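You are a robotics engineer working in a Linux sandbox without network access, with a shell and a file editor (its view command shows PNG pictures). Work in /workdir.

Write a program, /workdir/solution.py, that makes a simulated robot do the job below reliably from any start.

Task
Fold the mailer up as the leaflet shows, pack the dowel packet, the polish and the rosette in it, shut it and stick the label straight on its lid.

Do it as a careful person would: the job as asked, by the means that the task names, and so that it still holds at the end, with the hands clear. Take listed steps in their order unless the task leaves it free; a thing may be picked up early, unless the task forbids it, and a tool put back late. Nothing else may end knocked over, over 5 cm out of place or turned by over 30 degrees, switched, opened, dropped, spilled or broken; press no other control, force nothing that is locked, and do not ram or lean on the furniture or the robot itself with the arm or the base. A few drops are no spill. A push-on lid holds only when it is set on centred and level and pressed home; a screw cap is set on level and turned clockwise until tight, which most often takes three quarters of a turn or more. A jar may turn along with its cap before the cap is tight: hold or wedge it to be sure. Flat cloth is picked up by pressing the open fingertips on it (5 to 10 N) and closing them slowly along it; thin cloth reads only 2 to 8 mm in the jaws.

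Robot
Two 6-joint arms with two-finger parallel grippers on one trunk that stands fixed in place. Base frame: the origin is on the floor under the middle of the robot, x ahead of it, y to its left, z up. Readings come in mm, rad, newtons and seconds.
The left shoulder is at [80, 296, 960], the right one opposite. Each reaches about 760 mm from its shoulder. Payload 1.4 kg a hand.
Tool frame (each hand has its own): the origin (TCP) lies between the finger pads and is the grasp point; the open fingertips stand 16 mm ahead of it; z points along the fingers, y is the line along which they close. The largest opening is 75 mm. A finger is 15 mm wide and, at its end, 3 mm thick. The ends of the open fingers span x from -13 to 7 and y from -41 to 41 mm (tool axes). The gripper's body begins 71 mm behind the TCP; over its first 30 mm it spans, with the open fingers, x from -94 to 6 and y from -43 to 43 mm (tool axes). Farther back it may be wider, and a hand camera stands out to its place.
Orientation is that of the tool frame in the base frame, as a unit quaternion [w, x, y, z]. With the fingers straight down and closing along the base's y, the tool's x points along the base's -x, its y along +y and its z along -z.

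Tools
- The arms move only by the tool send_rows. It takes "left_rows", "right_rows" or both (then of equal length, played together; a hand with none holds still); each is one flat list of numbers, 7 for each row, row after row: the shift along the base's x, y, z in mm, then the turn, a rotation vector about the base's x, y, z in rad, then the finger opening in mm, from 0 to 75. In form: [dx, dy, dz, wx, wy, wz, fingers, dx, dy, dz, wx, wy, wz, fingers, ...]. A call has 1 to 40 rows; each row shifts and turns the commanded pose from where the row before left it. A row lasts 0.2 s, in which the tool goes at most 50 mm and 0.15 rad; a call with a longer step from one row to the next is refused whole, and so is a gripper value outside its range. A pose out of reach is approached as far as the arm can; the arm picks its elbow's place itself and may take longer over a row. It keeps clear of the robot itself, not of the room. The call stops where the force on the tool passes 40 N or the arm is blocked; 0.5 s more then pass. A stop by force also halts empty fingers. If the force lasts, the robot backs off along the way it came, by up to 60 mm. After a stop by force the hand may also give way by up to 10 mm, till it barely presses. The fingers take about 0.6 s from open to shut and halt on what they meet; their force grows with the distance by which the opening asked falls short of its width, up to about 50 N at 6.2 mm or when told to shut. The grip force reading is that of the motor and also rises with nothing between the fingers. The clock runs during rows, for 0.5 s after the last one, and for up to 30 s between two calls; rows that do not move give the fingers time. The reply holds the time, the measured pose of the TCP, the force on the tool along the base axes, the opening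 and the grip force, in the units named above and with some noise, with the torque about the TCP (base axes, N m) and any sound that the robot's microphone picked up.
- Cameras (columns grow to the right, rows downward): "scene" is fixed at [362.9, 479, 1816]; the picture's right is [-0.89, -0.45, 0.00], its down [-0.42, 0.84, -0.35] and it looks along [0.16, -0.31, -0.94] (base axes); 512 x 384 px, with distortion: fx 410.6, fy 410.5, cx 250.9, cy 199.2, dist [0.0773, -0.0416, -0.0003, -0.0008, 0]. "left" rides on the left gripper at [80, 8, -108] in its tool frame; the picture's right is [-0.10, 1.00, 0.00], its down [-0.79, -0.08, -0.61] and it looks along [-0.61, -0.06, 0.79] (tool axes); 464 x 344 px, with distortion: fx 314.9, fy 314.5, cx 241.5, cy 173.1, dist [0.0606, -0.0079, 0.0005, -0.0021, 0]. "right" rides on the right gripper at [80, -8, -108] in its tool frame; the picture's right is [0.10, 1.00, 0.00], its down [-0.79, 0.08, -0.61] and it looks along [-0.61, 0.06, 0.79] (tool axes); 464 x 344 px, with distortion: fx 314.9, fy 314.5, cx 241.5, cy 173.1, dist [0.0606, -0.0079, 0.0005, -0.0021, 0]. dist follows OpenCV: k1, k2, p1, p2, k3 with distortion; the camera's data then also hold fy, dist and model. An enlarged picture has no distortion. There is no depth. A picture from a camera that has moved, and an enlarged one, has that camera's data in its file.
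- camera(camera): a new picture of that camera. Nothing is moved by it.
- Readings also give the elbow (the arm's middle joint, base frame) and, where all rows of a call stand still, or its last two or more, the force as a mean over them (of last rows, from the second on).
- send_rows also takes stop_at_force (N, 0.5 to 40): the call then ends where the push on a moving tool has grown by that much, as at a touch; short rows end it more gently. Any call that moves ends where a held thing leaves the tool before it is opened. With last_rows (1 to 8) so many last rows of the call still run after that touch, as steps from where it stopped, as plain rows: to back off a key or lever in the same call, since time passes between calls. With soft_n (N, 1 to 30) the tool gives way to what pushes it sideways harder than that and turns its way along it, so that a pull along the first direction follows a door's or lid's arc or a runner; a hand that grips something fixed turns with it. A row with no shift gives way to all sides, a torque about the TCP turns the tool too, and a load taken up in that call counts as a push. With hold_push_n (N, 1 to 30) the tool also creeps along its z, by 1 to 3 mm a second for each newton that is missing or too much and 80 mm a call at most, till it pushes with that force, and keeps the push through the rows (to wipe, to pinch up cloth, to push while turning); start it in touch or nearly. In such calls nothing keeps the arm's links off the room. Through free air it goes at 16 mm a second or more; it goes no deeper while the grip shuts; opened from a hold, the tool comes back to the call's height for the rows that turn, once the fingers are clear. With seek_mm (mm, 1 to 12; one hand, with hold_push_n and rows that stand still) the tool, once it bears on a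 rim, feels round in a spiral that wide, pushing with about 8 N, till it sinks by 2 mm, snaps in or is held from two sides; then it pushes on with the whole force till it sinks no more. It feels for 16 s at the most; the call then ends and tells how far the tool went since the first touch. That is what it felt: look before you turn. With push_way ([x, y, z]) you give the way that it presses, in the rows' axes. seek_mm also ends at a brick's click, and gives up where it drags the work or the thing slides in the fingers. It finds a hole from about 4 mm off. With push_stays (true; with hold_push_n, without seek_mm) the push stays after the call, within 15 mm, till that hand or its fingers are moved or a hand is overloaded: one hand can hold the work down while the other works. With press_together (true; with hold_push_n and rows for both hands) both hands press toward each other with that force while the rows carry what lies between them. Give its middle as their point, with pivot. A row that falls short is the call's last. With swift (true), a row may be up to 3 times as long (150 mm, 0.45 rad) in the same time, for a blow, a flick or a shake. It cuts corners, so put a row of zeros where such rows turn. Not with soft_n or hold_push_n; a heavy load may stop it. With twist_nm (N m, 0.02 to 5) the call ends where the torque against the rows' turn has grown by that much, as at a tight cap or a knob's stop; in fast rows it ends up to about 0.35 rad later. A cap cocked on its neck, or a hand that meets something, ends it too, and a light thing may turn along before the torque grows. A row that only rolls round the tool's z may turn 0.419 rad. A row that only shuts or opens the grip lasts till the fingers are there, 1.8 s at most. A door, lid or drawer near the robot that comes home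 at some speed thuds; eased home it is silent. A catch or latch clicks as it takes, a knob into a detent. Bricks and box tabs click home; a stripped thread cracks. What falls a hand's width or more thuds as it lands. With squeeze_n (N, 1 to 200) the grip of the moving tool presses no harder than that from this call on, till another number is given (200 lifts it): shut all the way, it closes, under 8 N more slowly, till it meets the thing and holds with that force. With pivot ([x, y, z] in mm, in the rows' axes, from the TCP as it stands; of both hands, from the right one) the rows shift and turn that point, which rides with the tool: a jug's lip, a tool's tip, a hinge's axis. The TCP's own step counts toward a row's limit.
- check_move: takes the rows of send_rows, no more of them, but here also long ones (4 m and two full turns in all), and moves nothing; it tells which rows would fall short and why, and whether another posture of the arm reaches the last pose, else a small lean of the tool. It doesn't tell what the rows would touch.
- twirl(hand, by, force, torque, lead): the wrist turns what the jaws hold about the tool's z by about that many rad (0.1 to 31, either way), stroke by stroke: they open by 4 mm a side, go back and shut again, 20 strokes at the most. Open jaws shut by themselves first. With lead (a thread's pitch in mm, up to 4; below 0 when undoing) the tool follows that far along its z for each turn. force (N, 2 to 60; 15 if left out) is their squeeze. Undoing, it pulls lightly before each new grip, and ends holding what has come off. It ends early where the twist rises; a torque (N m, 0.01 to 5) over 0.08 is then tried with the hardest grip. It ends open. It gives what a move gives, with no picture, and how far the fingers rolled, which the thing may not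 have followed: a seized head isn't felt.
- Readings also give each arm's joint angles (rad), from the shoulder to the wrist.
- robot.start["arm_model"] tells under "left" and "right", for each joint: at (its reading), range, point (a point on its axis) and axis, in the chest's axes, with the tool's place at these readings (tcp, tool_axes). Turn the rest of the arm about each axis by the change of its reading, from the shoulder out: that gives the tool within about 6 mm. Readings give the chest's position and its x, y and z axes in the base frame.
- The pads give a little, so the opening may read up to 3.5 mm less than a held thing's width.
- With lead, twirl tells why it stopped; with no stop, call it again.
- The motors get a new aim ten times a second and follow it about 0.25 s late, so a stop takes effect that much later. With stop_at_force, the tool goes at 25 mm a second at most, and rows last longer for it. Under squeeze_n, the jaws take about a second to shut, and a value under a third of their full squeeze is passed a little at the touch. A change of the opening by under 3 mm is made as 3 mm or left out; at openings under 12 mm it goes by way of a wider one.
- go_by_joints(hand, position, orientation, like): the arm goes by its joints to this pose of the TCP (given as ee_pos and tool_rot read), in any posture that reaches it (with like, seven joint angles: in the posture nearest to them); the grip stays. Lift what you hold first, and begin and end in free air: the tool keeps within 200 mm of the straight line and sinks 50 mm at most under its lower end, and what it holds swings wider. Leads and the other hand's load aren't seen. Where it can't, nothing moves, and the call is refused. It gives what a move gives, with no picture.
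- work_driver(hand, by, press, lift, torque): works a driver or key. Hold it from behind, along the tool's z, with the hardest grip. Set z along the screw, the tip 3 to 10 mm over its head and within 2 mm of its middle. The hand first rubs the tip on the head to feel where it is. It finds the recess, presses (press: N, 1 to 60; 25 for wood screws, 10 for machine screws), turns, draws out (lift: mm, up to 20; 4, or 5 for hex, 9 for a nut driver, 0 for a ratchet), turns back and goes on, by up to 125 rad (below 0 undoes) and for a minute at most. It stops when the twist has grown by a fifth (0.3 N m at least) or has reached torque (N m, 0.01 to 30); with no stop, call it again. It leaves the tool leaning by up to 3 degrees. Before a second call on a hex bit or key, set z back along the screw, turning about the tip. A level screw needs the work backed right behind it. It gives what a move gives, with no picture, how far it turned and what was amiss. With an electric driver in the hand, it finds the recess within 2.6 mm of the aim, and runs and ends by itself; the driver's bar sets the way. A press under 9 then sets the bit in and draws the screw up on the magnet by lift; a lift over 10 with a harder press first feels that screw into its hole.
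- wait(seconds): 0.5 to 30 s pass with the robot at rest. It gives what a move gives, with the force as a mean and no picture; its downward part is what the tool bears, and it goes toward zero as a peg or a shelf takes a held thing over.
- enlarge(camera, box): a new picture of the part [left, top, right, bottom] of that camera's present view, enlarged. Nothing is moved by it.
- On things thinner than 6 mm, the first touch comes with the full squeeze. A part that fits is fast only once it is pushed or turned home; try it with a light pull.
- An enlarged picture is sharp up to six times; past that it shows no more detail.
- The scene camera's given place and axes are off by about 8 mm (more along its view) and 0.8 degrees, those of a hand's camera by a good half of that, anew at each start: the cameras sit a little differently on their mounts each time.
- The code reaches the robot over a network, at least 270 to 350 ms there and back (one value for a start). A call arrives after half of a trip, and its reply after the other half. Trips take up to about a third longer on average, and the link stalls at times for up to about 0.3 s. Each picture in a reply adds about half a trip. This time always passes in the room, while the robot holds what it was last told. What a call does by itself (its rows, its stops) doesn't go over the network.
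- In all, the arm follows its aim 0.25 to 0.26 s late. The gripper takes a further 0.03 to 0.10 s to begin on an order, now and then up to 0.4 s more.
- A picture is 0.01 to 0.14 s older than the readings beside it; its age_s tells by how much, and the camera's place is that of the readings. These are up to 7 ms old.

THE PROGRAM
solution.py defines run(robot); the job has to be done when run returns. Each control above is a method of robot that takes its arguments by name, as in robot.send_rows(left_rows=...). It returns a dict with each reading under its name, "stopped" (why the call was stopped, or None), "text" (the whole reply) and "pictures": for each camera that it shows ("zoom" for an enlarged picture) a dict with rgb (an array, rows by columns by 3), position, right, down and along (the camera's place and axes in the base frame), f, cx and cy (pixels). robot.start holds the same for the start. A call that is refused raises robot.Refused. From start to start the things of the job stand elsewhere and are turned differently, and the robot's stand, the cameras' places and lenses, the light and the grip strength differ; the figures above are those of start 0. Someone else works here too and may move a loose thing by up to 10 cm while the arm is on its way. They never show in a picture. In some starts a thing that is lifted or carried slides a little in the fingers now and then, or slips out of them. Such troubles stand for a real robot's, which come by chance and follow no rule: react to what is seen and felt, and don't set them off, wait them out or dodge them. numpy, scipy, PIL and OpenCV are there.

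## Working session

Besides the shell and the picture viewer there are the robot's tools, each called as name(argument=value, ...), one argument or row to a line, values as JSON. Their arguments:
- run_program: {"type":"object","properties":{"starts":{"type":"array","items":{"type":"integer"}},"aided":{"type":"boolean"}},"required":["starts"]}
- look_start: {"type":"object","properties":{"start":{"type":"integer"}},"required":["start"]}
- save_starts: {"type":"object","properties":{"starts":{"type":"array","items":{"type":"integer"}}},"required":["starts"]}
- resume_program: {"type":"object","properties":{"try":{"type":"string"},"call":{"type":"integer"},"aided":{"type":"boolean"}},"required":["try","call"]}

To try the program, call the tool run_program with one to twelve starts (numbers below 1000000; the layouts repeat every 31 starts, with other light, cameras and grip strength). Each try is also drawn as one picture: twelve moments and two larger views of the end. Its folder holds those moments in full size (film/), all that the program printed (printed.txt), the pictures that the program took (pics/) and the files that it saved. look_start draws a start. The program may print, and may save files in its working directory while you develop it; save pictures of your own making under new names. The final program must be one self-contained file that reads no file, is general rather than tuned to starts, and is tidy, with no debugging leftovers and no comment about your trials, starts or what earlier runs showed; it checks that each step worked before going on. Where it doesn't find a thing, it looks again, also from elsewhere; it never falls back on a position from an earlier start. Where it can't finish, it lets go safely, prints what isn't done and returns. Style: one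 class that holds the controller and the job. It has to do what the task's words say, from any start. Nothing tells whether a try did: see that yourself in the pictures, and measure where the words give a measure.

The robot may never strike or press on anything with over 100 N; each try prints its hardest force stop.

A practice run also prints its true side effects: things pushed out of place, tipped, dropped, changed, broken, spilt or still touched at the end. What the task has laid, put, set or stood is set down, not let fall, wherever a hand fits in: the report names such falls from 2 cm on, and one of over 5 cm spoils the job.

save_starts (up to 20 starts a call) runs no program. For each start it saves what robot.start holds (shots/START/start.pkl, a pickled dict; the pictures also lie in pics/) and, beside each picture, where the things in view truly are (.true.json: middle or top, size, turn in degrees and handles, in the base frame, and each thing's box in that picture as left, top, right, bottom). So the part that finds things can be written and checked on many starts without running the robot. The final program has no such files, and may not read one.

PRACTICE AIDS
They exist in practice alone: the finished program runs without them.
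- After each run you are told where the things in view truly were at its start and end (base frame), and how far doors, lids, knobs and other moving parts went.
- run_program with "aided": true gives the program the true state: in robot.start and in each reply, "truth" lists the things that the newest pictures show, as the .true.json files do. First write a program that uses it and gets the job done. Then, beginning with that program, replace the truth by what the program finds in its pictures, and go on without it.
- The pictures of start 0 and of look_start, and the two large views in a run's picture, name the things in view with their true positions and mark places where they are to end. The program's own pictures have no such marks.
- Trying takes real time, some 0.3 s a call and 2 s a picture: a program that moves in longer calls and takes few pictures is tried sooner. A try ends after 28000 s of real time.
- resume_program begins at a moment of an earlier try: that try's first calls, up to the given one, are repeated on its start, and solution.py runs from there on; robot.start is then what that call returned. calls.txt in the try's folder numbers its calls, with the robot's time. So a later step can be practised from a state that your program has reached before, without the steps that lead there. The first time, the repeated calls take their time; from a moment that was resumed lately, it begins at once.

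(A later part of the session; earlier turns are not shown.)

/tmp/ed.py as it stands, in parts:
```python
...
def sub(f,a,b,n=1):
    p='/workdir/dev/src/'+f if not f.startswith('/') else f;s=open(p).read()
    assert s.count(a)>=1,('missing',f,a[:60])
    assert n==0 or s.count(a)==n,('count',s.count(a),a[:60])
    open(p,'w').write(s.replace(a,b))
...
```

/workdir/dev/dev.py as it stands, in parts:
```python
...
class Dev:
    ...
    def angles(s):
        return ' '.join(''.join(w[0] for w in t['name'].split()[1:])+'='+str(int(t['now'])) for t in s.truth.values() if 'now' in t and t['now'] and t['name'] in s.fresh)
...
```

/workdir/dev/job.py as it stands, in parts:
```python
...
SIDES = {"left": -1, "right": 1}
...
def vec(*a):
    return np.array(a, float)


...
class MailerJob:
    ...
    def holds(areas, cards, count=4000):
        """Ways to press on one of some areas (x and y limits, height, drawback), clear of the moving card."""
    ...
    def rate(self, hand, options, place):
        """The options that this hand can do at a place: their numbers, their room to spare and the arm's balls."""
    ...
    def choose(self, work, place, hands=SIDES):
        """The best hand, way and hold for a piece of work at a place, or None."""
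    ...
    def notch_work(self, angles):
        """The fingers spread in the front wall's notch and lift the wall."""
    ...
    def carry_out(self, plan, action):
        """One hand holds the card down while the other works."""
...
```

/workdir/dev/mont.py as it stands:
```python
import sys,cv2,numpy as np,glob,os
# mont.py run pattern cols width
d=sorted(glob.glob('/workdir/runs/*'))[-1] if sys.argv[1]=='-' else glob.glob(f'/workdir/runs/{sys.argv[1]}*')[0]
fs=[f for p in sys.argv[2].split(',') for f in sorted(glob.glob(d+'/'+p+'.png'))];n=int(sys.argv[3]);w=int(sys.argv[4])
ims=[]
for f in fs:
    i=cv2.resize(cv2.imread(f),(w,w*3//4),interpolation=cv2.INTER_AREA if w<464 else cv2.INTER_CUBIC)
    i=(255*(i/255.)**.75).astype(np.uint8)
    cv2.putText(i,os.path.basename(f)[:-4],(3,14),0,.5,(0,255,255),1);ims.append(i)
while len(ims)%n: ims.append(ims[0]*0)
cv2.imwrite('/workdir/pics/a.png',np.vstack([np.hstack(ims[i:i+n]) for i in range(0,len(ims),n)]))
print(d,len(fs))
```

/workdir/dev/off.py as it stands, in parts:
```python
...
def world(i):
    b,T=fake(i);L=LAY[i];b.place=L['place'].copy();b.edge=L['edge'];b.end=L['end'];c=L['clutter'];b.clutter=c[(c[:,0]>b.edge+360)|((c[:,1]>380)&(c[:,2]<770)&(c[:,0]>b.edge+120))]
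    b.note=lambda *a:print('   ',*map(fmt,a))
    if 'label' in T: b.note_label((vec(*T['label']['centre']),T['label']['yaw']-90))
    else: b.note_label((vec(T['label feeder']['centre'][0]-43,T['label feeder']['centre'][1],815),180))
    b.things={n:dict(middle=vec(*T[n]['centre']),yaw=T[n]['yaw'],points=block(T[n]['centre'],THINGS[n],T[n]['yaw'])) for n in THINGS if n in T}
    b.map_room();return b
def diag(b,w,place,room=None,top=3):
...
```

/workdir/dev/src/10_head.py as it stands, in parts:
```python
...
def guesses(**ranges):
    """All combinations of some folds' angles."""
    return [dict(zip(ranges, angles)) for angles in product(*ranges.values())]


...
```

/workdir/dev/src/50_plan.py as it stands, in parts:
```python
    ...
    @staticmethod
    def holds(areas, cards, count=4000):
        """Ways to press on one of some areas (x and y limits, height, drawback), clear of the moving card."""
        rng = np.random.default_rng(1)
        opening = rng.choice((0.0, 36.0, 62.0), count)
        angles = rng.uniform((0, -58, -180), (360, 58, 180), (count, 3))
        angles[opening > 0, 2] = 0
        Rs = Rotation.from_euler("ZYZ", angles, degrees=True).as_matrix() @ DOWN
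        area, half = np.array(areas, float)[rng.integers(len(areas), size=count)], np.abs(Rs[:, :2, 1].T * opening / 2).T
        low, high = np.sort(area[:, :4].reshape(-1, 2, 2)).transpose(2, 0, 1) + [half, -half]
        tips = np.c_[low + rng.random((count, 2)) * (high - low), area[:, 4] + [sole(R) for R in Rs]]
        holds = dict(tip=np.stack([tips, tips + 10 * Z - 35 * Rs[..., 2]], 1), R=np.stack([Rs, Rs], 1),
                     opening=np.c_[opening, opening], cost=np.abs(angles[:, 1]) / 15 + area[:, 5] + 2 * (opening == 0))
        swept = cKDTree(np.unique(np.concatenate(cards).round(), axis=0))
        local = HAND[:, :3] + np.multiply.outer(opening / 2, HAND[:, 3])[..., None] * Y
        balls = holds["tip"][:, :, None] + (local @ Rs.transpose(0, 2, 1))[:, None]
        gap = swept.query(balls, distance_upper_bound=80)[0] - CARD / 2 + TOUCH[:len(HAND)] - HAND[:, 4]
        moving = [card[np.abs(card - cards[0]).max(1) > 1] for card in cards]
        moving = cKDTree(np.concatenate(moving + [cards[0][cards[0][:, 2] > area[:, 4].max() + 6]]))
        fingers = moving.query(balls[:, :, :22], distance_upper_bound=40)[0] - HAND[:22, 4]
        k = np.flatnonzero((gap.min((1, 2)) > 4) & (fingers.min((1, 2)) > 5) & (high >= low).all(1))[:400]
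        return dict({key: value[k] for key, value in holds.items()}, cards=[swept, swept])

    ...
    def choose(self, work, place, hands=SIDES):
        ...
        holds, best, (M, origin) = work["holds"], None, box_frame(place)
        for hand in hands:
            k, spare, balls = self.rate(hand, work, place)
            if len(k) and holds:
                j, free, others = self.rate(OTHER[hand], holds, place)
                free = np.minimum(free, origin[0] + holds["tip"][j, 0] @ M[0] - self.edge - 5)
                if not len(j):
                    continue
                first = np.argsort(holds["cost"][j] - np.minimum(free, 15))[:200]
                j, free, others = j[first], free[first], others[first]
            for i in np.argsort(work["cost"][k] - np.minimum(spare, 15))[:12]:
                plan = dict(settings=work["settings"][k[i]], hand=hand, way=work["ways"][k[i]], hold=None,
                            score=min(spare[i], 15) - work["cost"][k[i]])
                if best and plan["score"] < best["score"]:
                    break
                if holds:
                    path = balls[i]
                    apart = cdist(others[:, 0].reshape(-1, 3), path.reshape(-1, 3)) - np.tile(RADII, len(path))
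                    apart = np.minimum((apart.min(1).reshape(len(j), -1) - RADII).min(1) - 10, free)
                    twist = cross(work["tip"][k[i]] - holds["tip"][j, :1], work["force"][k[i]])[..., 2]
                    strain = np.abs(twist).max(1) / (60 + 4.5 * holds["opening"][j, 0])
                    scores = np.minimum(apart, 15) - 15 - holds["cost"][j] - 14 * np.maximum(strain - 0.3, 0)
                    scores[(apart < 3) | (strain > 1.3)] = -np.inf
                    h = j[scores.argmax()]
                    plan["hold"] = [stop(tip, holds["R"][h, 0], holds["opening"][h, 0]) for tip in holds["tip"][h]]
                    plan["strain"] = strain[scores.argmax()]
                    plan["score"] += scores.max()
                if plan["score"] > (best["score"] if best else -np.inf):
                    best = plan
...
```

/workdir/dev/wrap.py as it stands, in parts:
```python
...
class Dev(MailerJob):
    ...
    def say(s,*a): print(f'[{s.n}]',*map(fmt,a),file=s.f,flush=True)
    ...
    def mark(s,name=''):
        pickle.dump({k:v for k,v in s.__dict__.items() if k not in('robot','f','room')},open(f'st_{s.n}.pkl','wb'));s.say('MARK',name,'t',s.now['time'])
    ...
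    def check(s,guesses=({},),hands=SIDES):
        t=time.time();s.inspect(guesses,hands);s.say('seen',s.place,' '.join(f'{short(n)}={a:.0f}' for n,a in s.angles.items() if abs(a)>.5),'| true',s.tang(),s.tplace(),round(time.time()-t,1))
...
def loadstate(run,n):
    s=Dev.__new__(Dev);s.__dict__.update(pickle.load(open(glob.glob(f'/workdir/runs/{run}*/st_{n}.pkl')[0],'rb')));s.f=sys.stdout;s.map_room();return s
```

```bash
cd /workdir/dev && cat wrap.py off.py exp.py ed.py build.sh l.sh; cat /tmp/t4.py; cat ../solution.py; ls; ls ..
```

```text
import pickle,json,sys,os,time,traceback,glob,subprocess
from job import *
def fmt(x):
    if isinstance(x,(np.ndarray,float,np.floating)): return np.round(x,1).tolist()
    return x
LOC={'mailer':(0,0),'mailer back wall':(0,78.2),'mailer front wall':(0,-77.8),'mailer lid':(0,154.4)}
for s_,n_ in((1,'right'),(-1,'left')):
    for k_,v_ in{'back ear':(112,76.7),'front ear':(112.2,-76.6),'inner wall':(178.8,0),'outer wall':(120,0),'wall top':(149.8,0),'lid wing':(101,155.4)}.items():LOC[f'mailer {n_} {k_}']=(s_*v_[0],v_[1])
def truepose(T):
    T=[t for t in T if t['name'] in LOC and t['centre'][2]<743]
    a=np.array([complex(*LOC[t['name']]) for t in T]);b=np.array([complex(*t['centre'][:2]) for t in T])
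    z=((b-b.mean())*np.conj(a-a.mean())).sum();z/=abs(z);o=b.mean()-z*a.mean();return vec(o.real,o.imag,np.degrees(np.angle(z)))
STD={'time','chest position','chest axes'}|{h+'_'+k for h in SIDES for k in('ee_pos','tool_rot','wrist_force','moment','gripper_width','grip_force','joint angles','elbow')}
def short(n): return ''.join(w[0] for w in n.split())
def pname(t): return t['name'][7:].replace('lid wing','wing').replace('lid tuck','tuck').replace('tuck flap','tuck')
class Dev(MailerJob):
    def __init__(s,robot,resume=None):
        f=open('log.txt','w')
        if resume:
            s.__dict__.update(pickle.load(open(glob.glob(f'/workdir/runs/{resume[0]}*/st_{resume[1]}.pkl')[0],'rb')));s.robot=robot
            if s.feeder is None: s.feeder=np.zeros((0,3))
            s.map_room()
            if 'friction' not in s.__dict__: s.friction={h:FRICTION.copy() for h in SIDES};s.doubt={h:np.diag(DOUBT**2) for h in SIDES}
        else:
            s.n=0;s.truth={};s.fresh=[];super().__init__(robot);s.upd(robot.start)
        s.f=f;s.keep=True
    def upd(s,r):
        if r.get('truth'): s.fresh=[t['name'] for t in r['truth']]
        for t in r.get('truth') or []: s.truth[t['name']]=t
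    def say(s,*a): print(f'[{s.n}]',*map(fmt,a),file=s.f,flush=True)
    note=say
    def mark(s,name=''):
        pickle.dump({k:v for k,v in s.__dict__.items() if k not in('robot','f','room')},open(f'st_{s.n}.pkl','wb'));s.say('MARK',name,'t',s.now['time'])
    def call(s,name,**k):
        before={h:s.joints(h) for h in SIDES};r=super().call(name,**k);s.n+=1;s.upd(r)
        if name=='send_rows' and getattr(s,'verbose',0):
            for h in SIDES:
                if h+'_rows' in k:
                    D=lambda a:' '.join(f'{v:5.2f}' for v in np.degrees(a));q=s.joints(h);M,o=box_frame(s.place)
                    s.say(h[0],len(k[h+'_rows'])//7,'dq',D(q-before[h]),'| lag',D(s.command[h]-q),'| e',D(s.aim[h]-s.links(h)),'| w',D(s.friction[h]),(s.pose(h)[0]-s.goal(h)[0])@M)
        if r.get('stopped'): s.say('STOPPED',r['stopped'])
        for l in r['text'].split('\n'):
            if name=='send_rows' and l.split(':')[0] not in STD and 'joints allow' not in l and 'mean force' not in l and 'stops so far' not in l and 'stopped in' not in l: s.say('TEXT',l[:300])
        return r
    def play(s,plans,**k):
        s.lastplan=[a for a,_ in list(plans.values())[0]]
        return super().play(plans,**k)
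    def look(s,hand=None,box=None):
        pic=super().look(hand,box)
        if s.keep:
            name=f"p{s.n:04d}{(hand or 's')[0]}"
            cv2.imwrite(name+'.png',pic['rgb'][:,:,::-1])
            d={k:v for k,v in pic.items() if k not in('rgb','warmth','light','hidden')}
            d.update(hidden=cv2.imencode('.png',pic['hidden'])[1],truth={n:s.truth[n] for n in s.fresh},place=s.place,angles=dict(s.angles),poses={h:(*s.pose(h),s.width(h),s.links(h)) for h in SIDES})
            pickle.dump(d,open(name+'.pic','wb'))
        return pic
    def tang(s):
        return ' '.join(short(pname(t))+'='+str(int(t['now'])) for t in s.truth.values() if t.get('now') and t['name'] in s.fresh)
    def take_truth(s):
        for t in s.truth.values():
            if 'now' in t and pname(t) in s.angles and t['name'] in s.fresh: s.angles[pname(t)]=float(t['now'])
    def st(s,h,tag=''):
        p,R=s.pose(h);g,G=s.goal(h);M,o=box_frame(s.place)
        s.say(tag,h[0],'tipM',(p-o)@M,'err',(p-g)@M,'rerr',np.degrees(np.linalg.norm(log(R@G.T))),'F',s.force(h)@M,'g',s.width(h))
    def tq(s,h,tag=''):
        q=s.joints(h);p,R,pts,ax=s.forward(h,q);J=np.vstack([cross(ax,p-pts).T/1000,ax.T]);t=-J.T@np.r_[s.force(h),s.now[h+'_moment']];lag=s.command[h]-q
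        s.say(tag,h[0],'lag',np.degrees(lag),'tq',np.round(t,2).tolist(),'K',(t/lag).round().tolist(),'F',s.force(h))
    def W(s,p,R=None,g=None,F=None):
        M,o=box_frame(s.place)
        return (None if p is None else o+M@vec(*p),None if R is None else M@R,g,None if F is None else M@vec(*F))
    def snap(s,name='',p=(0,0,20),w=420):
        pic=s.zoom(s.W(p)[0],w);t=s.truth.get('mailer inside');s.say(name,s.tang(),'| in',t and (t.get('top'),t['yaw']));return pic
    def peek(s,tag='peek'):
        if getattr(s,'peeking',1): s.snap(tag,w=520,p=(0,30,30))
    def check(s,guesses=({},),hands=SIDES):
        t=time.time();s.inspect(guesses,hands);s.say('seen',s.place,' '.join(f'{short(n)}={a:.0f}' for n,a in s.angles.items() if abs(a)>.5),'| true',s.tang(),s.tplace(),round(time.time()-t,1))
    def tplace(s):
        t=s.truth.get('mailer inside');m=s.truth.get('mailer');return t and (t.get('top') or t.get('centre'),t['yaw']),m and (m['centre'],m['yaw'])
def loadpic(f):
    d=pickle.load(open(f[:-4]+'.pic','rb'));d['rgb']=cv2.imread(f[:-4]+'.png')[:,:,::-1].copy();d['hidden']=cv2.imdecode(d['hidden'],0)
    rgb=cv2.GaussianBlur(d['rgb'].astype(np.float32),(0,0),.7);d['warmth']=1.25*rgb[...,0]-rgb[...,2];d['light']=100*np.log(rgb.mean(2)+20)
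    return d
def loadstate(run,n):
    s=Dev.__new__(Dev);s.__dict__.update(pickle.load(open(glob.glob(f'/workdir/runs/{run}*/st_{n}.pkl')[0],'rb')));s.f=sys.stdout;s.map_room();return s

from wrap import *
class Fake:
    class Refused(Exception): pass
    def __init__(s,i): s.start=pickle.load(open(f'/workdir/shots/{i}/start.pkl','rb'))
    def camera(s,camera): return dict(pictures={camera:dict(s.start['pictures'][camera])})
    def enlarge(s,camera,box):
        p=dict(s.start['pictures'][camera]);p['rgb']=p['rgb'];return dict(pictures={'zoom':p})
def fake(i):
    b=MailerJob(Fake(i));T=json.load(open(glob.glob(f'/workdir/shots/{i}/pics/*scene*.true.json')[0]))
    return b,{t['name']:t for t in (T if isinstance(T,list) else T['things'])}
def sheet(ims,n,name='a'):
    ims=list(ims)
    while len(ims)%n: ims.append(ims[0]*0)
    cv2.imwrite(f'/workdir/pics/{name}.png',np.vstack([np.hstack(ims[i:i+n]) for i in range(0,len(ims),n)]))
LAY=pickle.load(open('/workdir/dev/layouts.pkl','rb'))
def world(i):
    b,T=fake(i);L=LAY[i];b.place=L['place'].copy();b.edge=L['edge'];b.end=L['end'];c=L['clutter'];b.clutter=c[(c[:,0]>b.edge+360)|((c[:,1]>380)&(c[:,2]<770)&(c[:,0]>b.edge+120))]
    b.note=lambda *a:print('   ',*map(fmt,a))
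    if 'label' in T: b.note_label((vec(*T['label']['centre']),T['label']['yaw']-90))
    else: b.note_label((vec(T['label feeder']['centre'][0]-43,T['label feeder']['centre'][1],815),180))
    b.things={n:dict(middle=vec(*T[n]['centre']),yaw=T[n]['yaw'],points=block(T[n]['centre'],THINGS[n],T[n]['yaw'])) for n in THINGS if n in T}
    b.map_room();return b
def diag(b,w,place,room=None,top=3):
    M,o=box_frame(place)
    for hand in SIDES:
        q,sl=b.solve(hand,o+w['tip']@M.T,M@w['R']);balls=b.balls(hand,q,w['opening'])
        G=np.stack([b.gaps(balls[:,i],c,place,touch=TOUCH) for i,c in enumerate(w['cards'])],1)
        sp=np.minimum(G.min((1,2)),80*sl.min(1)-2.6)
        for i in np.argsort(-sp)[:top]:
            s_,k=np.unravel_index(G[i].argmin(),G[i].shape);lo,hi=b.chain[hand]['range'].T;j=sl[i].argmin()
            print(hand,i,w.get('settings',[0]*999)[i],'gap',G[i].min().round(1),'stop',s_,'ball',k,HAND[k].tolist() if k<len(HAND) else ARM[k-len(HAND)],'at',((balls[i,s_,k]-o)@M).round(),'slack',sl[i].min().round(2),'stop',j,'joint',np.minimum(q[i,j]-lo,hi-q[i,j]).argmin())
        if w['holds']: print('  holds for',OTHER[hand],len(b.rate(OTHER[hand],w['holds'],place)[0]),'of',len(w['holds']['tip']))
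from wrap import *
def load(b,h):
    J=b.true_pose(h,b.joints(h))[2][:3];t=STIFFNESS*(b.command[h]-b.joints(h)-b.way[h]*FRICTION);w=1/(STIFFNESS*FRICTION)
    return np.linalg.lstsq(J.T*w[:,None],t*w,rcond=None)[0]@box_frame(b.place)[0]
import re
def sub(f,a,b,n=1):
    p='/workdir/dev/src/'+f if not f.startswith('/') else f;s=open(p).read()
    assert s.count(a)>=1,('missing',f,a[:60])
    assert n==0 or s.count(a)==n,('count',s.count(a),a[:60])
    open(p,'w').write(s.replace(a,b))
def fn(f,name,new):
    """replace a whole method/function (with decorators) by new text"""
    p='/workdir/dev/src/'+f;s=open(p).read()
    m=re.search(r'^( *)(@staticmethod\n *)?def '+name+r'\(',s,re.M);assert m,name
    ind=m.group(1);rest=s[m.end():]
    e=re.search(r'\n+(?='+(ind+r'(def |@|# -)' if ind else r'\S')+')',rest)
    end=m.end()+(e.start() if e else len(rest.rstrip('\n')))
    if not new.strip(): s=s[:m.start()].rstrip('\n')+s[end:]
    else: s=s[:m.start()]+new.strip('\n')+s[end:]
    open(p,'w').write(s)
def add(f,new):
    p='/workdir/dev/src/'+f;s=open(p).read() if __import__('os').path.exists(p) else ''
    open(p,'w').write(s.rstrip('\n')+('\n\n' if s else '\n')+new.strip('\n')+'\n')
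#!/bin/sh
cat /workdir/dev/src/*.py > /workdir/dev/job.py
#!/bin/sh
d=$(ls -d /workdir/runs/${1:-*}* | tail -1); echo $d; cut -c1-${2:-260} $d/log.txt
import sys; sys.path.insert(0,'/workdir/dev')
from off import *
print(tool_axes(-Z,X), pusher(X,0,-15,1)[:,2])
def show(p): return(p and (p['hand'],p['settings'],round(p['score'],1),p['hold'][0]['tip'].round(),p['hold'][0]['R'][:,2].round(2),p['hold'][0]['opening'],p['strain'].round(2)))
w=None
for i in range(31):
    b=world(i);b.note=lambda *a:0;w=w or b.notch_work(b.angles);p=b.choose(w,b.place);s=f'{i} {b.place.round()} edge {b.edge:.0f} {p and round(p["score"],1)}'
    if not p or p['score']<0:
        places,costs,fl=b.routes();k=b.best_place([w],places,costs)
        s+=f' -> {len(places)} '+(f'{places[k].round()} {costs[k]:.0f} {show(b.choose(w,places[k]))}' if k is not None else 'NONE')
    print(s)
import sys; sys.path.insert(0,'/workdir/dev')
from exp import *
def run(robot):
    b=Dev(robot,('044',314));h='right'
    try:
        def tr(tag):
            b.look(h);b.st(h,tag);b.say(b.tplace())
        tip=vec(0,-10,3);M,o=box_frame(b.place)
        Rs=np.array([turn(Z,a)@turn(Y,l)@DOWN for a in range(0,360,15) for l in (-25,25)])
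        sl=np.minimum(b.solve(h,o+M@tip+0*Rs[:,0],M@Rs)[1],b.solve(h,o+M@tip+0*Rs[:,0],M@turn(Z,20)@Rs)[1]);R=Rs[sl.argmax()];b.say(sl.max()*100,R);tip[2]+=sole(R)
        b.go(h,*b.at(tip+40*Z,R,62)[:3]);b.touch_down(h,tip);tr('down')
        for F in (4,8,15):
            for d,a in ((vec(0,-25,0),0),(vec(0,-25,0),20),(vec(0,0,0),0)):
                p=b.tip(h)*[1,1,0]+3*Z
                b.move(h,b.at(tip+d,turn(Z,a)@R,force=-F*Z+.4*F*(tip+d-p)/25),step=5,rest=1);tr((F,d[1],a))
    except Exception: b.say(traceback.format_exc())
__pycache__
base.py
build.sh
cal1.py
cal2.py
cal3.py
cal4.py
dev.py
ed.py
exp.py
job.py
l.sh
lag.py
layouts.pkl
lib.py
mont.py
off.py
rect.py
src
tip.py
vis.py
wrap.py
dev
pics
runs
shots
solution.py
start0
state
```

```bash
cd /workdir/dev && sh build.sh && cat > /tmp/t5.py <<'E'
import sys; sys.path.insert(0,'/workdir/dev')
from off import *
b=world(20);w=b.notch_work(b.angles)
print(b.place,b.edge)
for place in (b.place,vec(430,60,-90),vec(473,76,-21)):
    print(place);diag(b,w,place)
    for hand in SIDES:
        k,spare,balls=b.rate(hand,w,place);print(hand,k,spare)
E
python3 /tmp/t5.py
```

```text
[ 452.49715877   93.48567437 -107.63025722] 243.95209762227677
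[ 452.49715877   93.48567437 -107.63025722]
left 13 (4.666666666666666, 0.2, -2, -1) gap 36.8 stop 8 ball 7 [-4.0, 5.0, -38.0, 1.0, 10.0] at [-14. -73.  75.] slack 0.36 stop 8 joint 3
left 15 (6.666666666666666, 0.2, -8, -1) gap 36.7 stop 8 ball 7 [-4.0, 5.0, -38.0, 1.0, 10.0] at [-14. -69.  73.] slack 0.19 stop 8 joint 3
left 7 (2.666666666666666, 0.4, -2, -1) gap 37.8 stop 8 ball 6 [-4.0, -5.0, -38.0, -1.0, 10.0] at [ 14. -66.  73.] slack 0.03 stop 8 joint 3
  holds for right 65 of 400
right 0 (0.6666666666666666, 0.6, -2, 1) gap 29.7 stop 8 ball 6 [-4.0, -5.0, -38.0, -1.0, 10.0] at [ 28. -87.  68.] slack -0.3 stop 5 joint 3
right 1 (0.6666666666666666, 0.6, -2, -1) gap 18.6 stop 8 ball 8 [-24.0, -5.0, -40.0, -1.0, 10.0] at [ 83. -86.  57.] slack -0.3 stop 0 joint 3
right 2 (2.6666666666666665, 0.6, -8, 1) gap 28.3 stop 8 ball 7 [-4.0, 5.0, -38.0, 1.0, 10.0] at [ 67. -91.  66.] slack -0.3 stop 4 joint 3
  holds for left 185 of 400
left [13 15] [28.94366008 14.99113341]
right [] []
[430.  60. -90.]
left 13 (4.666666666666666, 0.2, -2, -1) gap 36.8 stop 8 ball 6 [-4.0, -5.0, -38.0, -1.0, 10.0] at [ 14. -73.  75.] slack 0.41 stop 8 joint 3
left 15 (6.666666666666666, 0.2, -8, -1) gap 36.7 stop 8 ball 6 [-4.0, -5.0, -38.0, -1.0, 10.0] at [ 14. -69.  73.] slack 0.26 stop 8 joint 3
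left 7 (2.666666666666666, 0.4, -2, -1) gap 37.8 stop 8 ball 6 [-4.0, -5.0, -38.0, -1.0, 10.0] at [ 14. -66.  73.] slack 0.13 stop 8 joint 3
  holds for right 110 of 400
right 12 (4.666666666666666, 0.2, -2, 1) gap 37.2 stop 8 ball 6 [-4.0, -5.0, -38.0, -1.0, 10.0] at [-14. -81.  76.] slack -0.2 stop 8 joint 5
right 14 (6.666666666666666, 0.2, -8, 1) gap 36.9 stop 8 ball 6 [-4.0, -5.0, -38.0, -1.0, 10.0] at [-14. -77.  76.] slack -0.25 stop 8 joint 5
right 6 (2.666666666666666, 0.4, -2, 1) gap 38.0 stop 8 ball 6 [-4.0, -5.0, -38.0, -1.0, 10.0] at [-14. -74.  76.] slack -0.29 stop 8 joint 5
  holds for left 189 of 400
left [ 7 13 15] [10.35556119 32.68794079 20.89396218]
right [] []
[473.  76. -21.]
left 4 (5.0, 0.6, -15, 1) gap 36.1 stop 8 ball 39 [84.0, 0.0, -127.0, 0.0, 26.0] at [ 0. 65. 65.] slack 0.4 stop 0 joint 3
left 10 (7.0, 0.4, -15, 1) gap 37.8 stop 8 ball 6 [-4.0, -5.0, -38.0, -1.0, 10.0] at [-14. -66.  73.] slack 0.4 stop 0 joint 3
left 16 (9.0, 0.2, -15, 1) gap 36.8 stop 8 ball 6 [-4.0, -5.0, -38.0, -1.0, 10.0] at [-14. -72.  74.] slack 0.4 stop 0 joint 3
  holds for right 67 of 400
right 7 (2.666666666666666, 0.4, -2, -1) gap 31.2 stop 6 ball 9 [-24.0, 5.0, -40.0, 1.0, 10.0] at [ -37. -106.   56.] slack -0.3 stop 3 joint 3
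right 15 (6.666666666666666, 0.2, -8, -1) gap 30.0 stop 6 ball 9 [-24.0, 5.0, -40.0, 1.0, 10.0] at [ -35. -103.   56.] slack -0.3 stop 0 joint 3
right 13 (4.666666666666666, 0.2, -2, -1) gap 30.4 stop 7 ball 9 [-24.0, 5.0, -40.0, 1.0, 10.0] at [-31. -91.  64.] slack -0.3 stop 4 joint 3
  holds for left 166 of 400
left [ 0  1  2  3  4  5  6  7  8  9 10 11 12 13 14 15 16 17] [10.3869372  19.80899832 22.05833596 22.6524908  31.99643634 25.75612333
 10.3869372  19.80899832 22.05833596 22.6524908  31.99643634 25.75612333
 10.3869372  19.80899832 22.05833596 22.6524908  31.99643634 25.75612333]
right [] []
```

View /workdir/pics/leaf.png

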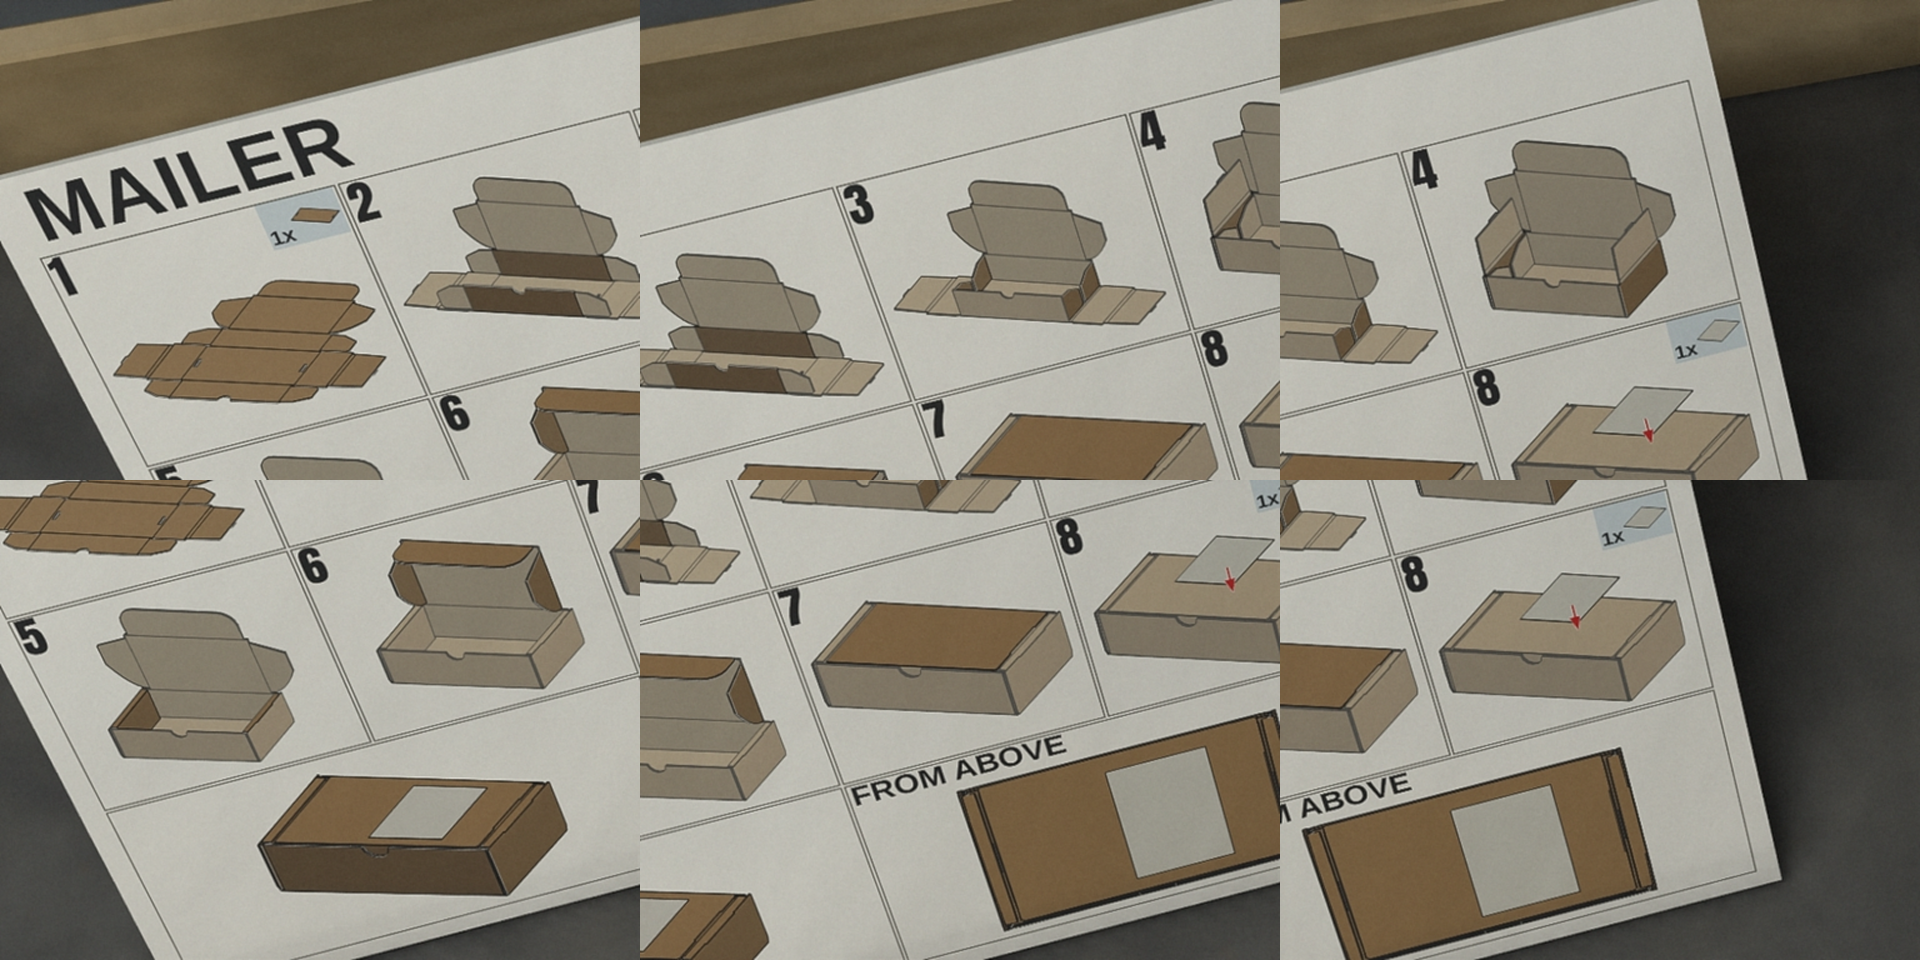

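```bash
cd /workdir/dev && cat > /tmp/t5.py <<'E'
import sys; sys.path.insert(0,'/workdir/dev')
from off import *
b=world(20);w=b.notch_work(b.angles);holds=w['holds']
for place in (b.place,vec(430,60,-90),vec(473,76,-21)):
    for hand in SIDES:
        k,spare,balls=b.rate(hand,w,place)
        j,free,others=b.rate(OTHER[hand],holds,place)
        for i in range(min(len(k),3)):
            path=balls[i]
            D=(cdist(others[:,0].reshape(-1,3),path.reshape(-1,3))-np.tile(RADII,len(path))).reshape(len(j),len(RADII),-1)-RADII[:,None]
            ap=D.min((1,2));m=ap.argmax();a,c=np.unravel_index(D[m].argmin(),D[m].shape)
            print(place,hand,w['settings'][k[i]],ap.max().round(1),holds['tip'][j[m],0].round(),holds['R'][j[m],0,:,2].round(2),holds['opening'][j[m],0],'balls',a,divmod(c,len(RADII)))
print(np.sort(np.degrees(np.arccos(-holds['R'][:,0,2,2])))[::40].round())
print(holds['tip'][:,0].min(0),holds['tip'][:,0].max(0))
E
python3 /tmp/t5.py
```

```text
[ 452.49715877   93.48567437 -107.63025722] left (4.666666666666666, 0.2, -2, -1) 20.6 [ 65. -15.   7.] [-0.79 -0.18 -0.59] 0.0 balls 33 (np.int64(8), np.int64(30))
[ 452.49715877   93.48567437 -107.63025722] left (6.666666666666666, 0.2, -8, -1) 19.8 [ 65. -15.   7.] [-0.79 -0.18 -0.59] 0.0 balls 21 (np.int64(8), np.int64(30))
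[430.  60. -90.] left (2.666666666666666, 0.4, -2, -1) 16.8 [ 65. -15.   7.] [-0.79 -0.18 -0.59] 0.0 balls 21 (np.int64(8), np.int64(30))
[430.  60. -90.] left (4.666666666666666, 0.2, -2, -1) 20.6 [ 65. -15.   7.] [-0.79 -0.18 -0.59] 0.0 balls 33 (np.int64(8), np.int64(30))
[430.  60. -90.] left (6.666666666666666, 0.2, -8, -1) 19.8 [ 65. -15.   7.] [-0.79 -0.18 -0.59] 0.0 balls 21 (np.int64(8), np.int64(30))
[473.  76. -21.] left (0.6666666666666666, 0.6, -2, 1) 24.3 [-66. -20.   5.] [ 0.59  0.52 -0.61] 0.0 balls 39 (np.int64(1), np.int64(26))
[473.  76. -21.] left (0.6666666666666666, 0.6, -2, -1) 32.0 [-66. -20.   5.] [ 0.59  0.52 -0.61] 0.0 balls 22 (np.int64(2), np.int64(29))
[473.  76. -21.] left (2.6666666666666665, 0.6, -8, 1) 28.7 [-66. -20.   5.] [ 0.59  0.52 -0.61] 0.0 balls 39 (np.int64(1), np.int64(26))
[ 0.  5. 10. 14. 18. 24. 28. 33. 38. 43.]
[-69.4392858  -29.97403436   3.00828483] [68.89081732 14.59379195  8.86156317]
```

```bash
cd /workdir/dev && cat > /tmp/e1.py <<'E'
from ed import *
sub('50_plan.py','(60 + 4.5 * holds["opening"][j, 0])','(150 + 4 * holds["opening"][j, 0])')
sub('50_plan.py','count=4000):\n        """Ways to press','count=6000):\n        """Ways to press')
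sub('50_plan.py','.all(1))[:400]','.all(1))[:700]')
sub('50_plan.py','np.minimum(free, 15))[:200]','np.minimum(free, 15))[:300]')
E
PYTHONPATH=. python3 /tmp/e1.py; sh build.sh; time python3 /tmp/t4.py
```

```text
[[ 0.  1. -0.]
 [ 1.  0. -0.]
 [ 0.  0. -1.]] [ 0.         -0.25881905 -0.96592583]
0 [442. 272. -89.] edge 351 None -> 134 NONE
1 [ 379.  299. -122.] edge 240 None -> 39 NONE
2 [449. 173.  31.] edge 296 -4.8 -> 142 [389.  23.  31.] 579 ('right', (0.6666666666666666, 0.6, -2, 1), np.float64(2.0), array([ 50., -27.,   6.]), array([-0.51, -0.49, -0.71]), np.float64(0.0), np.float64(0.79))
3 [ 510.  268. -115.] edge 247 None -> 82 NONE
4 [358. 164. -81.] edge 251 None -> 60 NONE
5 [376. 270. 148.] edge 234 -1.4 -> 133 [406. 120. 148.] 479 ('left', (0.6666666666666666, 0.6, -2, 1), np.float64(2.0), array([ 50., -27.,   6.]), array([-0.51, -0.49, -0.71]), np.float64(0.0), np.float64(0.79))
6 [479. 314. -74.] edge 346 None -> 178 [374.  29. -74.] 715 ('right', (6.666666666666666, 0.2, -8, -1), np.float64(-12.8), array([-65.,  11.,   7.]), array([ 0.58,  0.37, -0.72]), np.float64(0.0), np.float64(1.03))
7 [378. 279. -87.] edge 292 None -> 106 NONE
8 [ 457.  168. -176.] edge 298 0.4
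9 [ 497.  270. -110.] edge 349 None -> 113 NONE
10 [402. 280.  -7.] edge 190 None -> 10 [402. 220.  -7.] 504 ('left', (0.6666666666666666, 0.6, -2, -1), np.float64(-7.2), array([-65.,  11.,   7.]), array([ 0.58,  0.37, -0.72]), np.float64(0.0), np.float64(1.03))
11 [ 466.   89. -127.] edge 185 None -> 56 [ 346.  104. -127.] 540 ('right', (5.0, 0.6, -15, -1), np.float64(-12.9), array([-66., -19.,   6.]), array([ 0.47, -0.16, -0.87]), np.float64(0.0), np.float64(1.04))
12 [ 434.  270. -122.] edge 280 None -> 79 NONE
13 [466. 158. -70.] edge 349 None -> 112 NONE
14 [ 464.  343. -102.] edge 345 None -> 72 NONE
15 [434. 345. 154.] edge 299 None -> 109 [404. 285. 154.] 422 ('left', (2.666666666666666, 0.4, -2, 1), np.float64(-4.0), array([ 58., -14.,   6.]), array([-0.14, -0.79, -0.6 ]), np.float64(0.0), np.float64(0.91))
16 [ 445.  209. -136.] edge 196 None -> 25 NONE
17 [521. 286. -86.] edge 399 None -> 145 NONE
18 [450. 153. -80.] edge 291 None -> 82 NONE
19 [ 458.  162. -101.] edge 295 None -> 82 NONE
20 [ 452.   93. -108.] edge 244 None -> 84 [ 347.   93. -108.] 462 ('right', (7.0, 0.4, -15, 1), np.float64(-24.2), array([-66., -19.,   6.]), array([ 0.47, -0.16, -0.87]), np.float64(0.0), np.float64(1.04))
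21 [497. 197. -72.] edge 344 None -> 119 NONE
22 [505. 170. 159.] edge 301 -2.4 -> 104 [445. 170. 159.] 362 ('left', (0.6666666666666666, 0.6, -2, 1), np.float64(2.0), array([ 50., -27.,   6.]), array([-0.51, -0.49, -0.71]), np.float64(0.0), np.float64(0.79))
23 [ 414.  219. -105.] edge 242 None -> 94 NONE
24 [480. 202. -91.] edge 394 None -> 149 NONE
25 [488. 314.  68.] edge 262 None -> 63 [443. 239.  68.] 624 ('left', (6.666666666666666, 0.2, -8, 1), np.float64(-4.6), array([-30.,  -6.,   5.]), array([ 0.53, -0.17, -0.83]), np.float64(0.0), np.float64(0.47))
26 [459. 131. -45.] edge 294 None -> 49 NONE
27 [386. 337. -83.] edge 240 None -> 52 NONE
28 [395. 268. -82.] edge 292 None -> 116 NONE
29 [ 415.  227. -104.] edge 243 None -> 54 NONE
30 [463. 231. -93.] edge 297 None -> 100 NONE
real	1m5.054s
user	1m2.232s
sys	0m1.897s
```

```bash
cd /workdir && cat > solution.py <<'E'
import sys; sys.path.insert(0,'/workdir/dev')
from exp import *
def run(robot):
    b=Dev(robot,('044',314))
    try:
        w=b.notch_work(b.angles);p=b.choose(w,b.place)
        b.carry_out(p,b.lift_by_notch);b.angles['front wall']=25
        b.check(guesses(**{'front wall':range(0,35,5)}));b.mark()
    except Exception: b.say(traceback.format_exc())
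E
cd dev; python3 - <<'E'
from off import *
b=loadstate('044',314);w=b.notch_work(b.angles);p=b.choose(w,b.place);print(p['hand'],p['settings'],p['score'],p['hold'][0])
E
```

```text
left (2.6666666666666665, 0.6, -8, -1) -8.670163991913059 {'tip': array([-65.41985904,  10.78444417,   6.64867287]), 'R': array([[ 0.08708477, -0.80852396,  0.58198389],
       [-0.91213724,  0.17016709,  0.37289251],
       [-0.40052703, -0.56332243, -0.72266585]]), 'opening': np.float64(0.0), 'folds': {}, 'force': array([0., 0., 0.])}
```

resume_program(
  try="044_start20",
  call=314,
  aided=true,
)

```text
start 20: the program ran to its end; ended at 878 s after 34 calls; force stops 0; side effects: none; picture: runs/047_start20/film.png
truly, at the start (base frame, mm): mailer middle [453.0, 93.0, 741.0], turned -108.0 degrees; dowel packet middle [427.0, -198.0, 750.0], turned 113.0 degrees; mailer inside top [456.0, 92.0, 743.0], turned -108.0 degrees; polish middle [323.0, -365.0, 749.0], turned -75.0 degrees; rosette middle [418.0, -281.0, 749.0], turned 3.0 degrees; label middle [587.0, -159.0, 815.0], turned -59.0 degrees; mailer right front ear middle [346.0, 10.0, 741.0], turned to -0.0 degrees (shut 90.0, open 0.0); mailer front wall middle [378.0, 117.0, 741.0], turned to 0.0 degrees (shut 90.0, open 0.0); mailer right outer wall middle [416.0, -21.0, 741.0], turned to -0.0 degrees (shut 90.0, open 0.0); mailer right wall top middle [407.0, -49.0, 741.0], turned to -0.0 degrees (shut 90.0, open 0.0); mailer right inner wall middle [398.0, -77.0, 741.0], turned to 0.0 degrees (shut 90.0, open 0.0); mailer left front ear middle [413.0, 224.0, 741.0], turned to -0.0 degrees (shut 90.0, open 0.0); mailer right back ear middle [492.0, -37.0, 741.0], turned to 0.0 degrees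 (shut 90.0, open 0.0); mailer back wall middle [527.0, 70.0, 741.0], turned to -0.0 degrees (shut 90.0, open 0.0); mailer left outer wall middle [489.0, 208.0, 741.0], turned to -0.0 degrees (shut 90.0, open 0.0); label feeder middle [624.0, -137.0, 777.0], turned -59.0 degrees
truly, at the end (base frame, mm): mailer middle [477.0, 90.0, 742.0], turned -17.0 degrees; dowel packet middle [427.0, -198.0, 750.0], turned 113.0 degrees; mailer inside top [479.0, 94.0, 743.0], turned -17.0 degrees; polish middle [323.0, -365.0, 749.0], turned -75.0 degrees; rosette middle [418.0, -281.0, 749.0], turned 3.0 degrees; label middle [587.0, -159.0, 815.0], turned -59.0 degrees; mailer left outer wall middle [363.0, 124.0, 742.0], turned to 0.8 degrees (shut 90.0, open 0.0); mailer left wall top middle [334.0, 133.0, 742.0], turned to 0.0 degrees (shut 90.0, open 0.0); mailer left front ear middle [348.0, 49.0, 745.0], turned to 1.4 degrees (shut 90.0, open 0.0); mailer left inner wall middle [306.0, 141.0, 743.0], turned to 0.0 degrees (shut 90.0, open 0.0); mailer left back ear middle [392.0, 196.0, 742.0], turned to 1.1 degrees (shut 90.0, open 0.0); mailer front wall middle [455.0, 16.0, 745.0], turned to 7.6 degrees (shut 90.0, open 0.0); mailer back wall middle [500.0, 165.0, 741.0], turned to 0.1 degrees (shut 90.0, open 0.0); mailer left lid wing middle [425.0, 267.0, 747.0], turned to 0.0 degrees (shut 90.0, open 0.0); mailer lid middle [522.0, 237.0, 747.0], turned to 6.7 degrees (shut 90.0, open 0.0); mailer right front ear middle [563.0, -16.0, 745.0], turned to -0.0 degrees (shut 90.0, open 0.0)
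truly, parts that move: mailer right front ear turns from 90 (shut) to 0 (open) degrees: -0 at the start, -0 to 0.1 on the way, -0 at the end; mailer front wall turns from 90 (shut) to 0 (open) degrees: 0 at the start, 0 to 26.9 on the way, 7.6 at the end; mailer right outer wall turns from 90 (shut) to 0 (open) degrees: -0 at the start, -0 to 0.7 on the way, 0.7 at the end; mailer right wall top turns from 90 (shut) to 0 (open) degrees: -0 at the start, -0 to -0 on the way, -0 at the end; mailer right inner wall turns from 90 (shut) to 0 (open) degrees: 0 at the start, 0 to 0 on the way, 0 at the end; mailer left front ear turns from 90 (shut) to 0 (open) degrees: -0 at the start, -0 to 1.4 on the way, 1.4 at the end; mailer right back ear turns from 90 (shut) to 0 (open) degrees: 0 at the start, 0 to 0 on the way, 0 at the end; mailer back wall turns from 90 (shut) to 0 (open) degrees: -0 at the start, -0 to 2.2 on the way, 0.1 at the end
```

```bash
cd /workdir && sh dev/l.sh; python3 dev/mont.py - 'p*' 3 500
```

```text
/workdir/runs/047_start20
[314] plan left (2.6666666666666665, 0.6, -8, -1) -8.7 [-65.4, 10.8, 6.6] [0.6, 0.4, -0.7] [-0.8, 0.2, -0.6] 0.0 1.0
[322] hold r tipM [-67.5, 8.0, 0.2] err [-2.1, -2.8, -6.5] rerr 1.2 F [-0.3, 0.7, 14.1] g 0.0
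[324] refine [0.9, 1.7, 0.2] 93.4 122 [0.6, 0.4, 0.1]
[330] touch l tipM [-0.9, -101.3, -0.1] err [-0.9, 3.7, -0.1] rerr 1.0 F [0.8, -0.1, 10.0] g 0.0
[332] spread l tipM [-0.3, -100.0, 0.5] err [-0.3, 5.0, 0.6] rerr 1.0 F [-0.7, -2.1, 9.3] g 13.0
[334] [9] plan [0.  0.5 2.9] extra [0. 0. 0.] l tipM [-0.9, -105.1, 7.2] err [-0.9, -1.6, -1.1] rerr 0.7 F [2.2, -1.0, -2.3] g 13.3
[335] [18] plan [0.  0.9 2.8] extra [-0.   0.3  0.3] l tipM [-0.5, -104.1, 12.4] err [-0.5, -2.2, -3.6] rerr 0.4 F [3.6, -2.8, -3.9] g 13.3
[336] [27] plan [0.  1.3 2.6] extra [-0.3  0.9  1.2] l tipM [2.0, -100.9, 18.8] err [2.0, -1.8, -4.5] rerr 0.9 F [3.9, -2.7, -6.0] g 13.3
[337] [36] plan [0.  1.7 2.4] extra [-0.9  1.6  2.3] l tipM [2.5, -95.8, 27.5] err [2.5, -0.5, -2.5] rerr 1.0 F [2.7, -3.8, -6.2] g 13.6
[338] [45] plan [0.  2.1 2.1] extra [-1.1  1.5  2.3] l tipM [3.6, -90.4, 35.8] err [3.6, 0.1, -0.4] rerr 0.9 F [-1.2, -4.8, -5.4] g 13.9
[339] [54] plan [0.  2.4 1.7] extra [-1.4  1.4  2.2] l tipM [3.3, -74.8, 51.1] err [3.3, 10.0, 9.7] rerr 0.9 F [-2.1, -0.5, 0.4] g 17.7
[340] [54] plan [0.  2.4 1.7] extra [-0.6 -1.2  0. ] l tipM [4.0, -74.8, 53.2] err [4.0, 10.0, 11.8] rerr 1.1 F [1.5, 0.3, 0.1] g 17.7
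[342] peek fw=7 row=0 lfe=1 bw=0 low=0 lbe=1 | in ([479.0, 94.0, 743.0], -17.0)
[348] judge 79.4 175 70 84
[348] seen [476.4, 88.3, -17.3] fw=7 l=6 | true fw=7 lfe=1 bw=0 low=0 lbe=1 l=6 (([479.0, 94.0, 743.0], -17.0), ([477.0, 90.0, 742.0], -17.0)) 3.0
[348] MARK  t 877.2
/workdir/runs/047_start20 6
```

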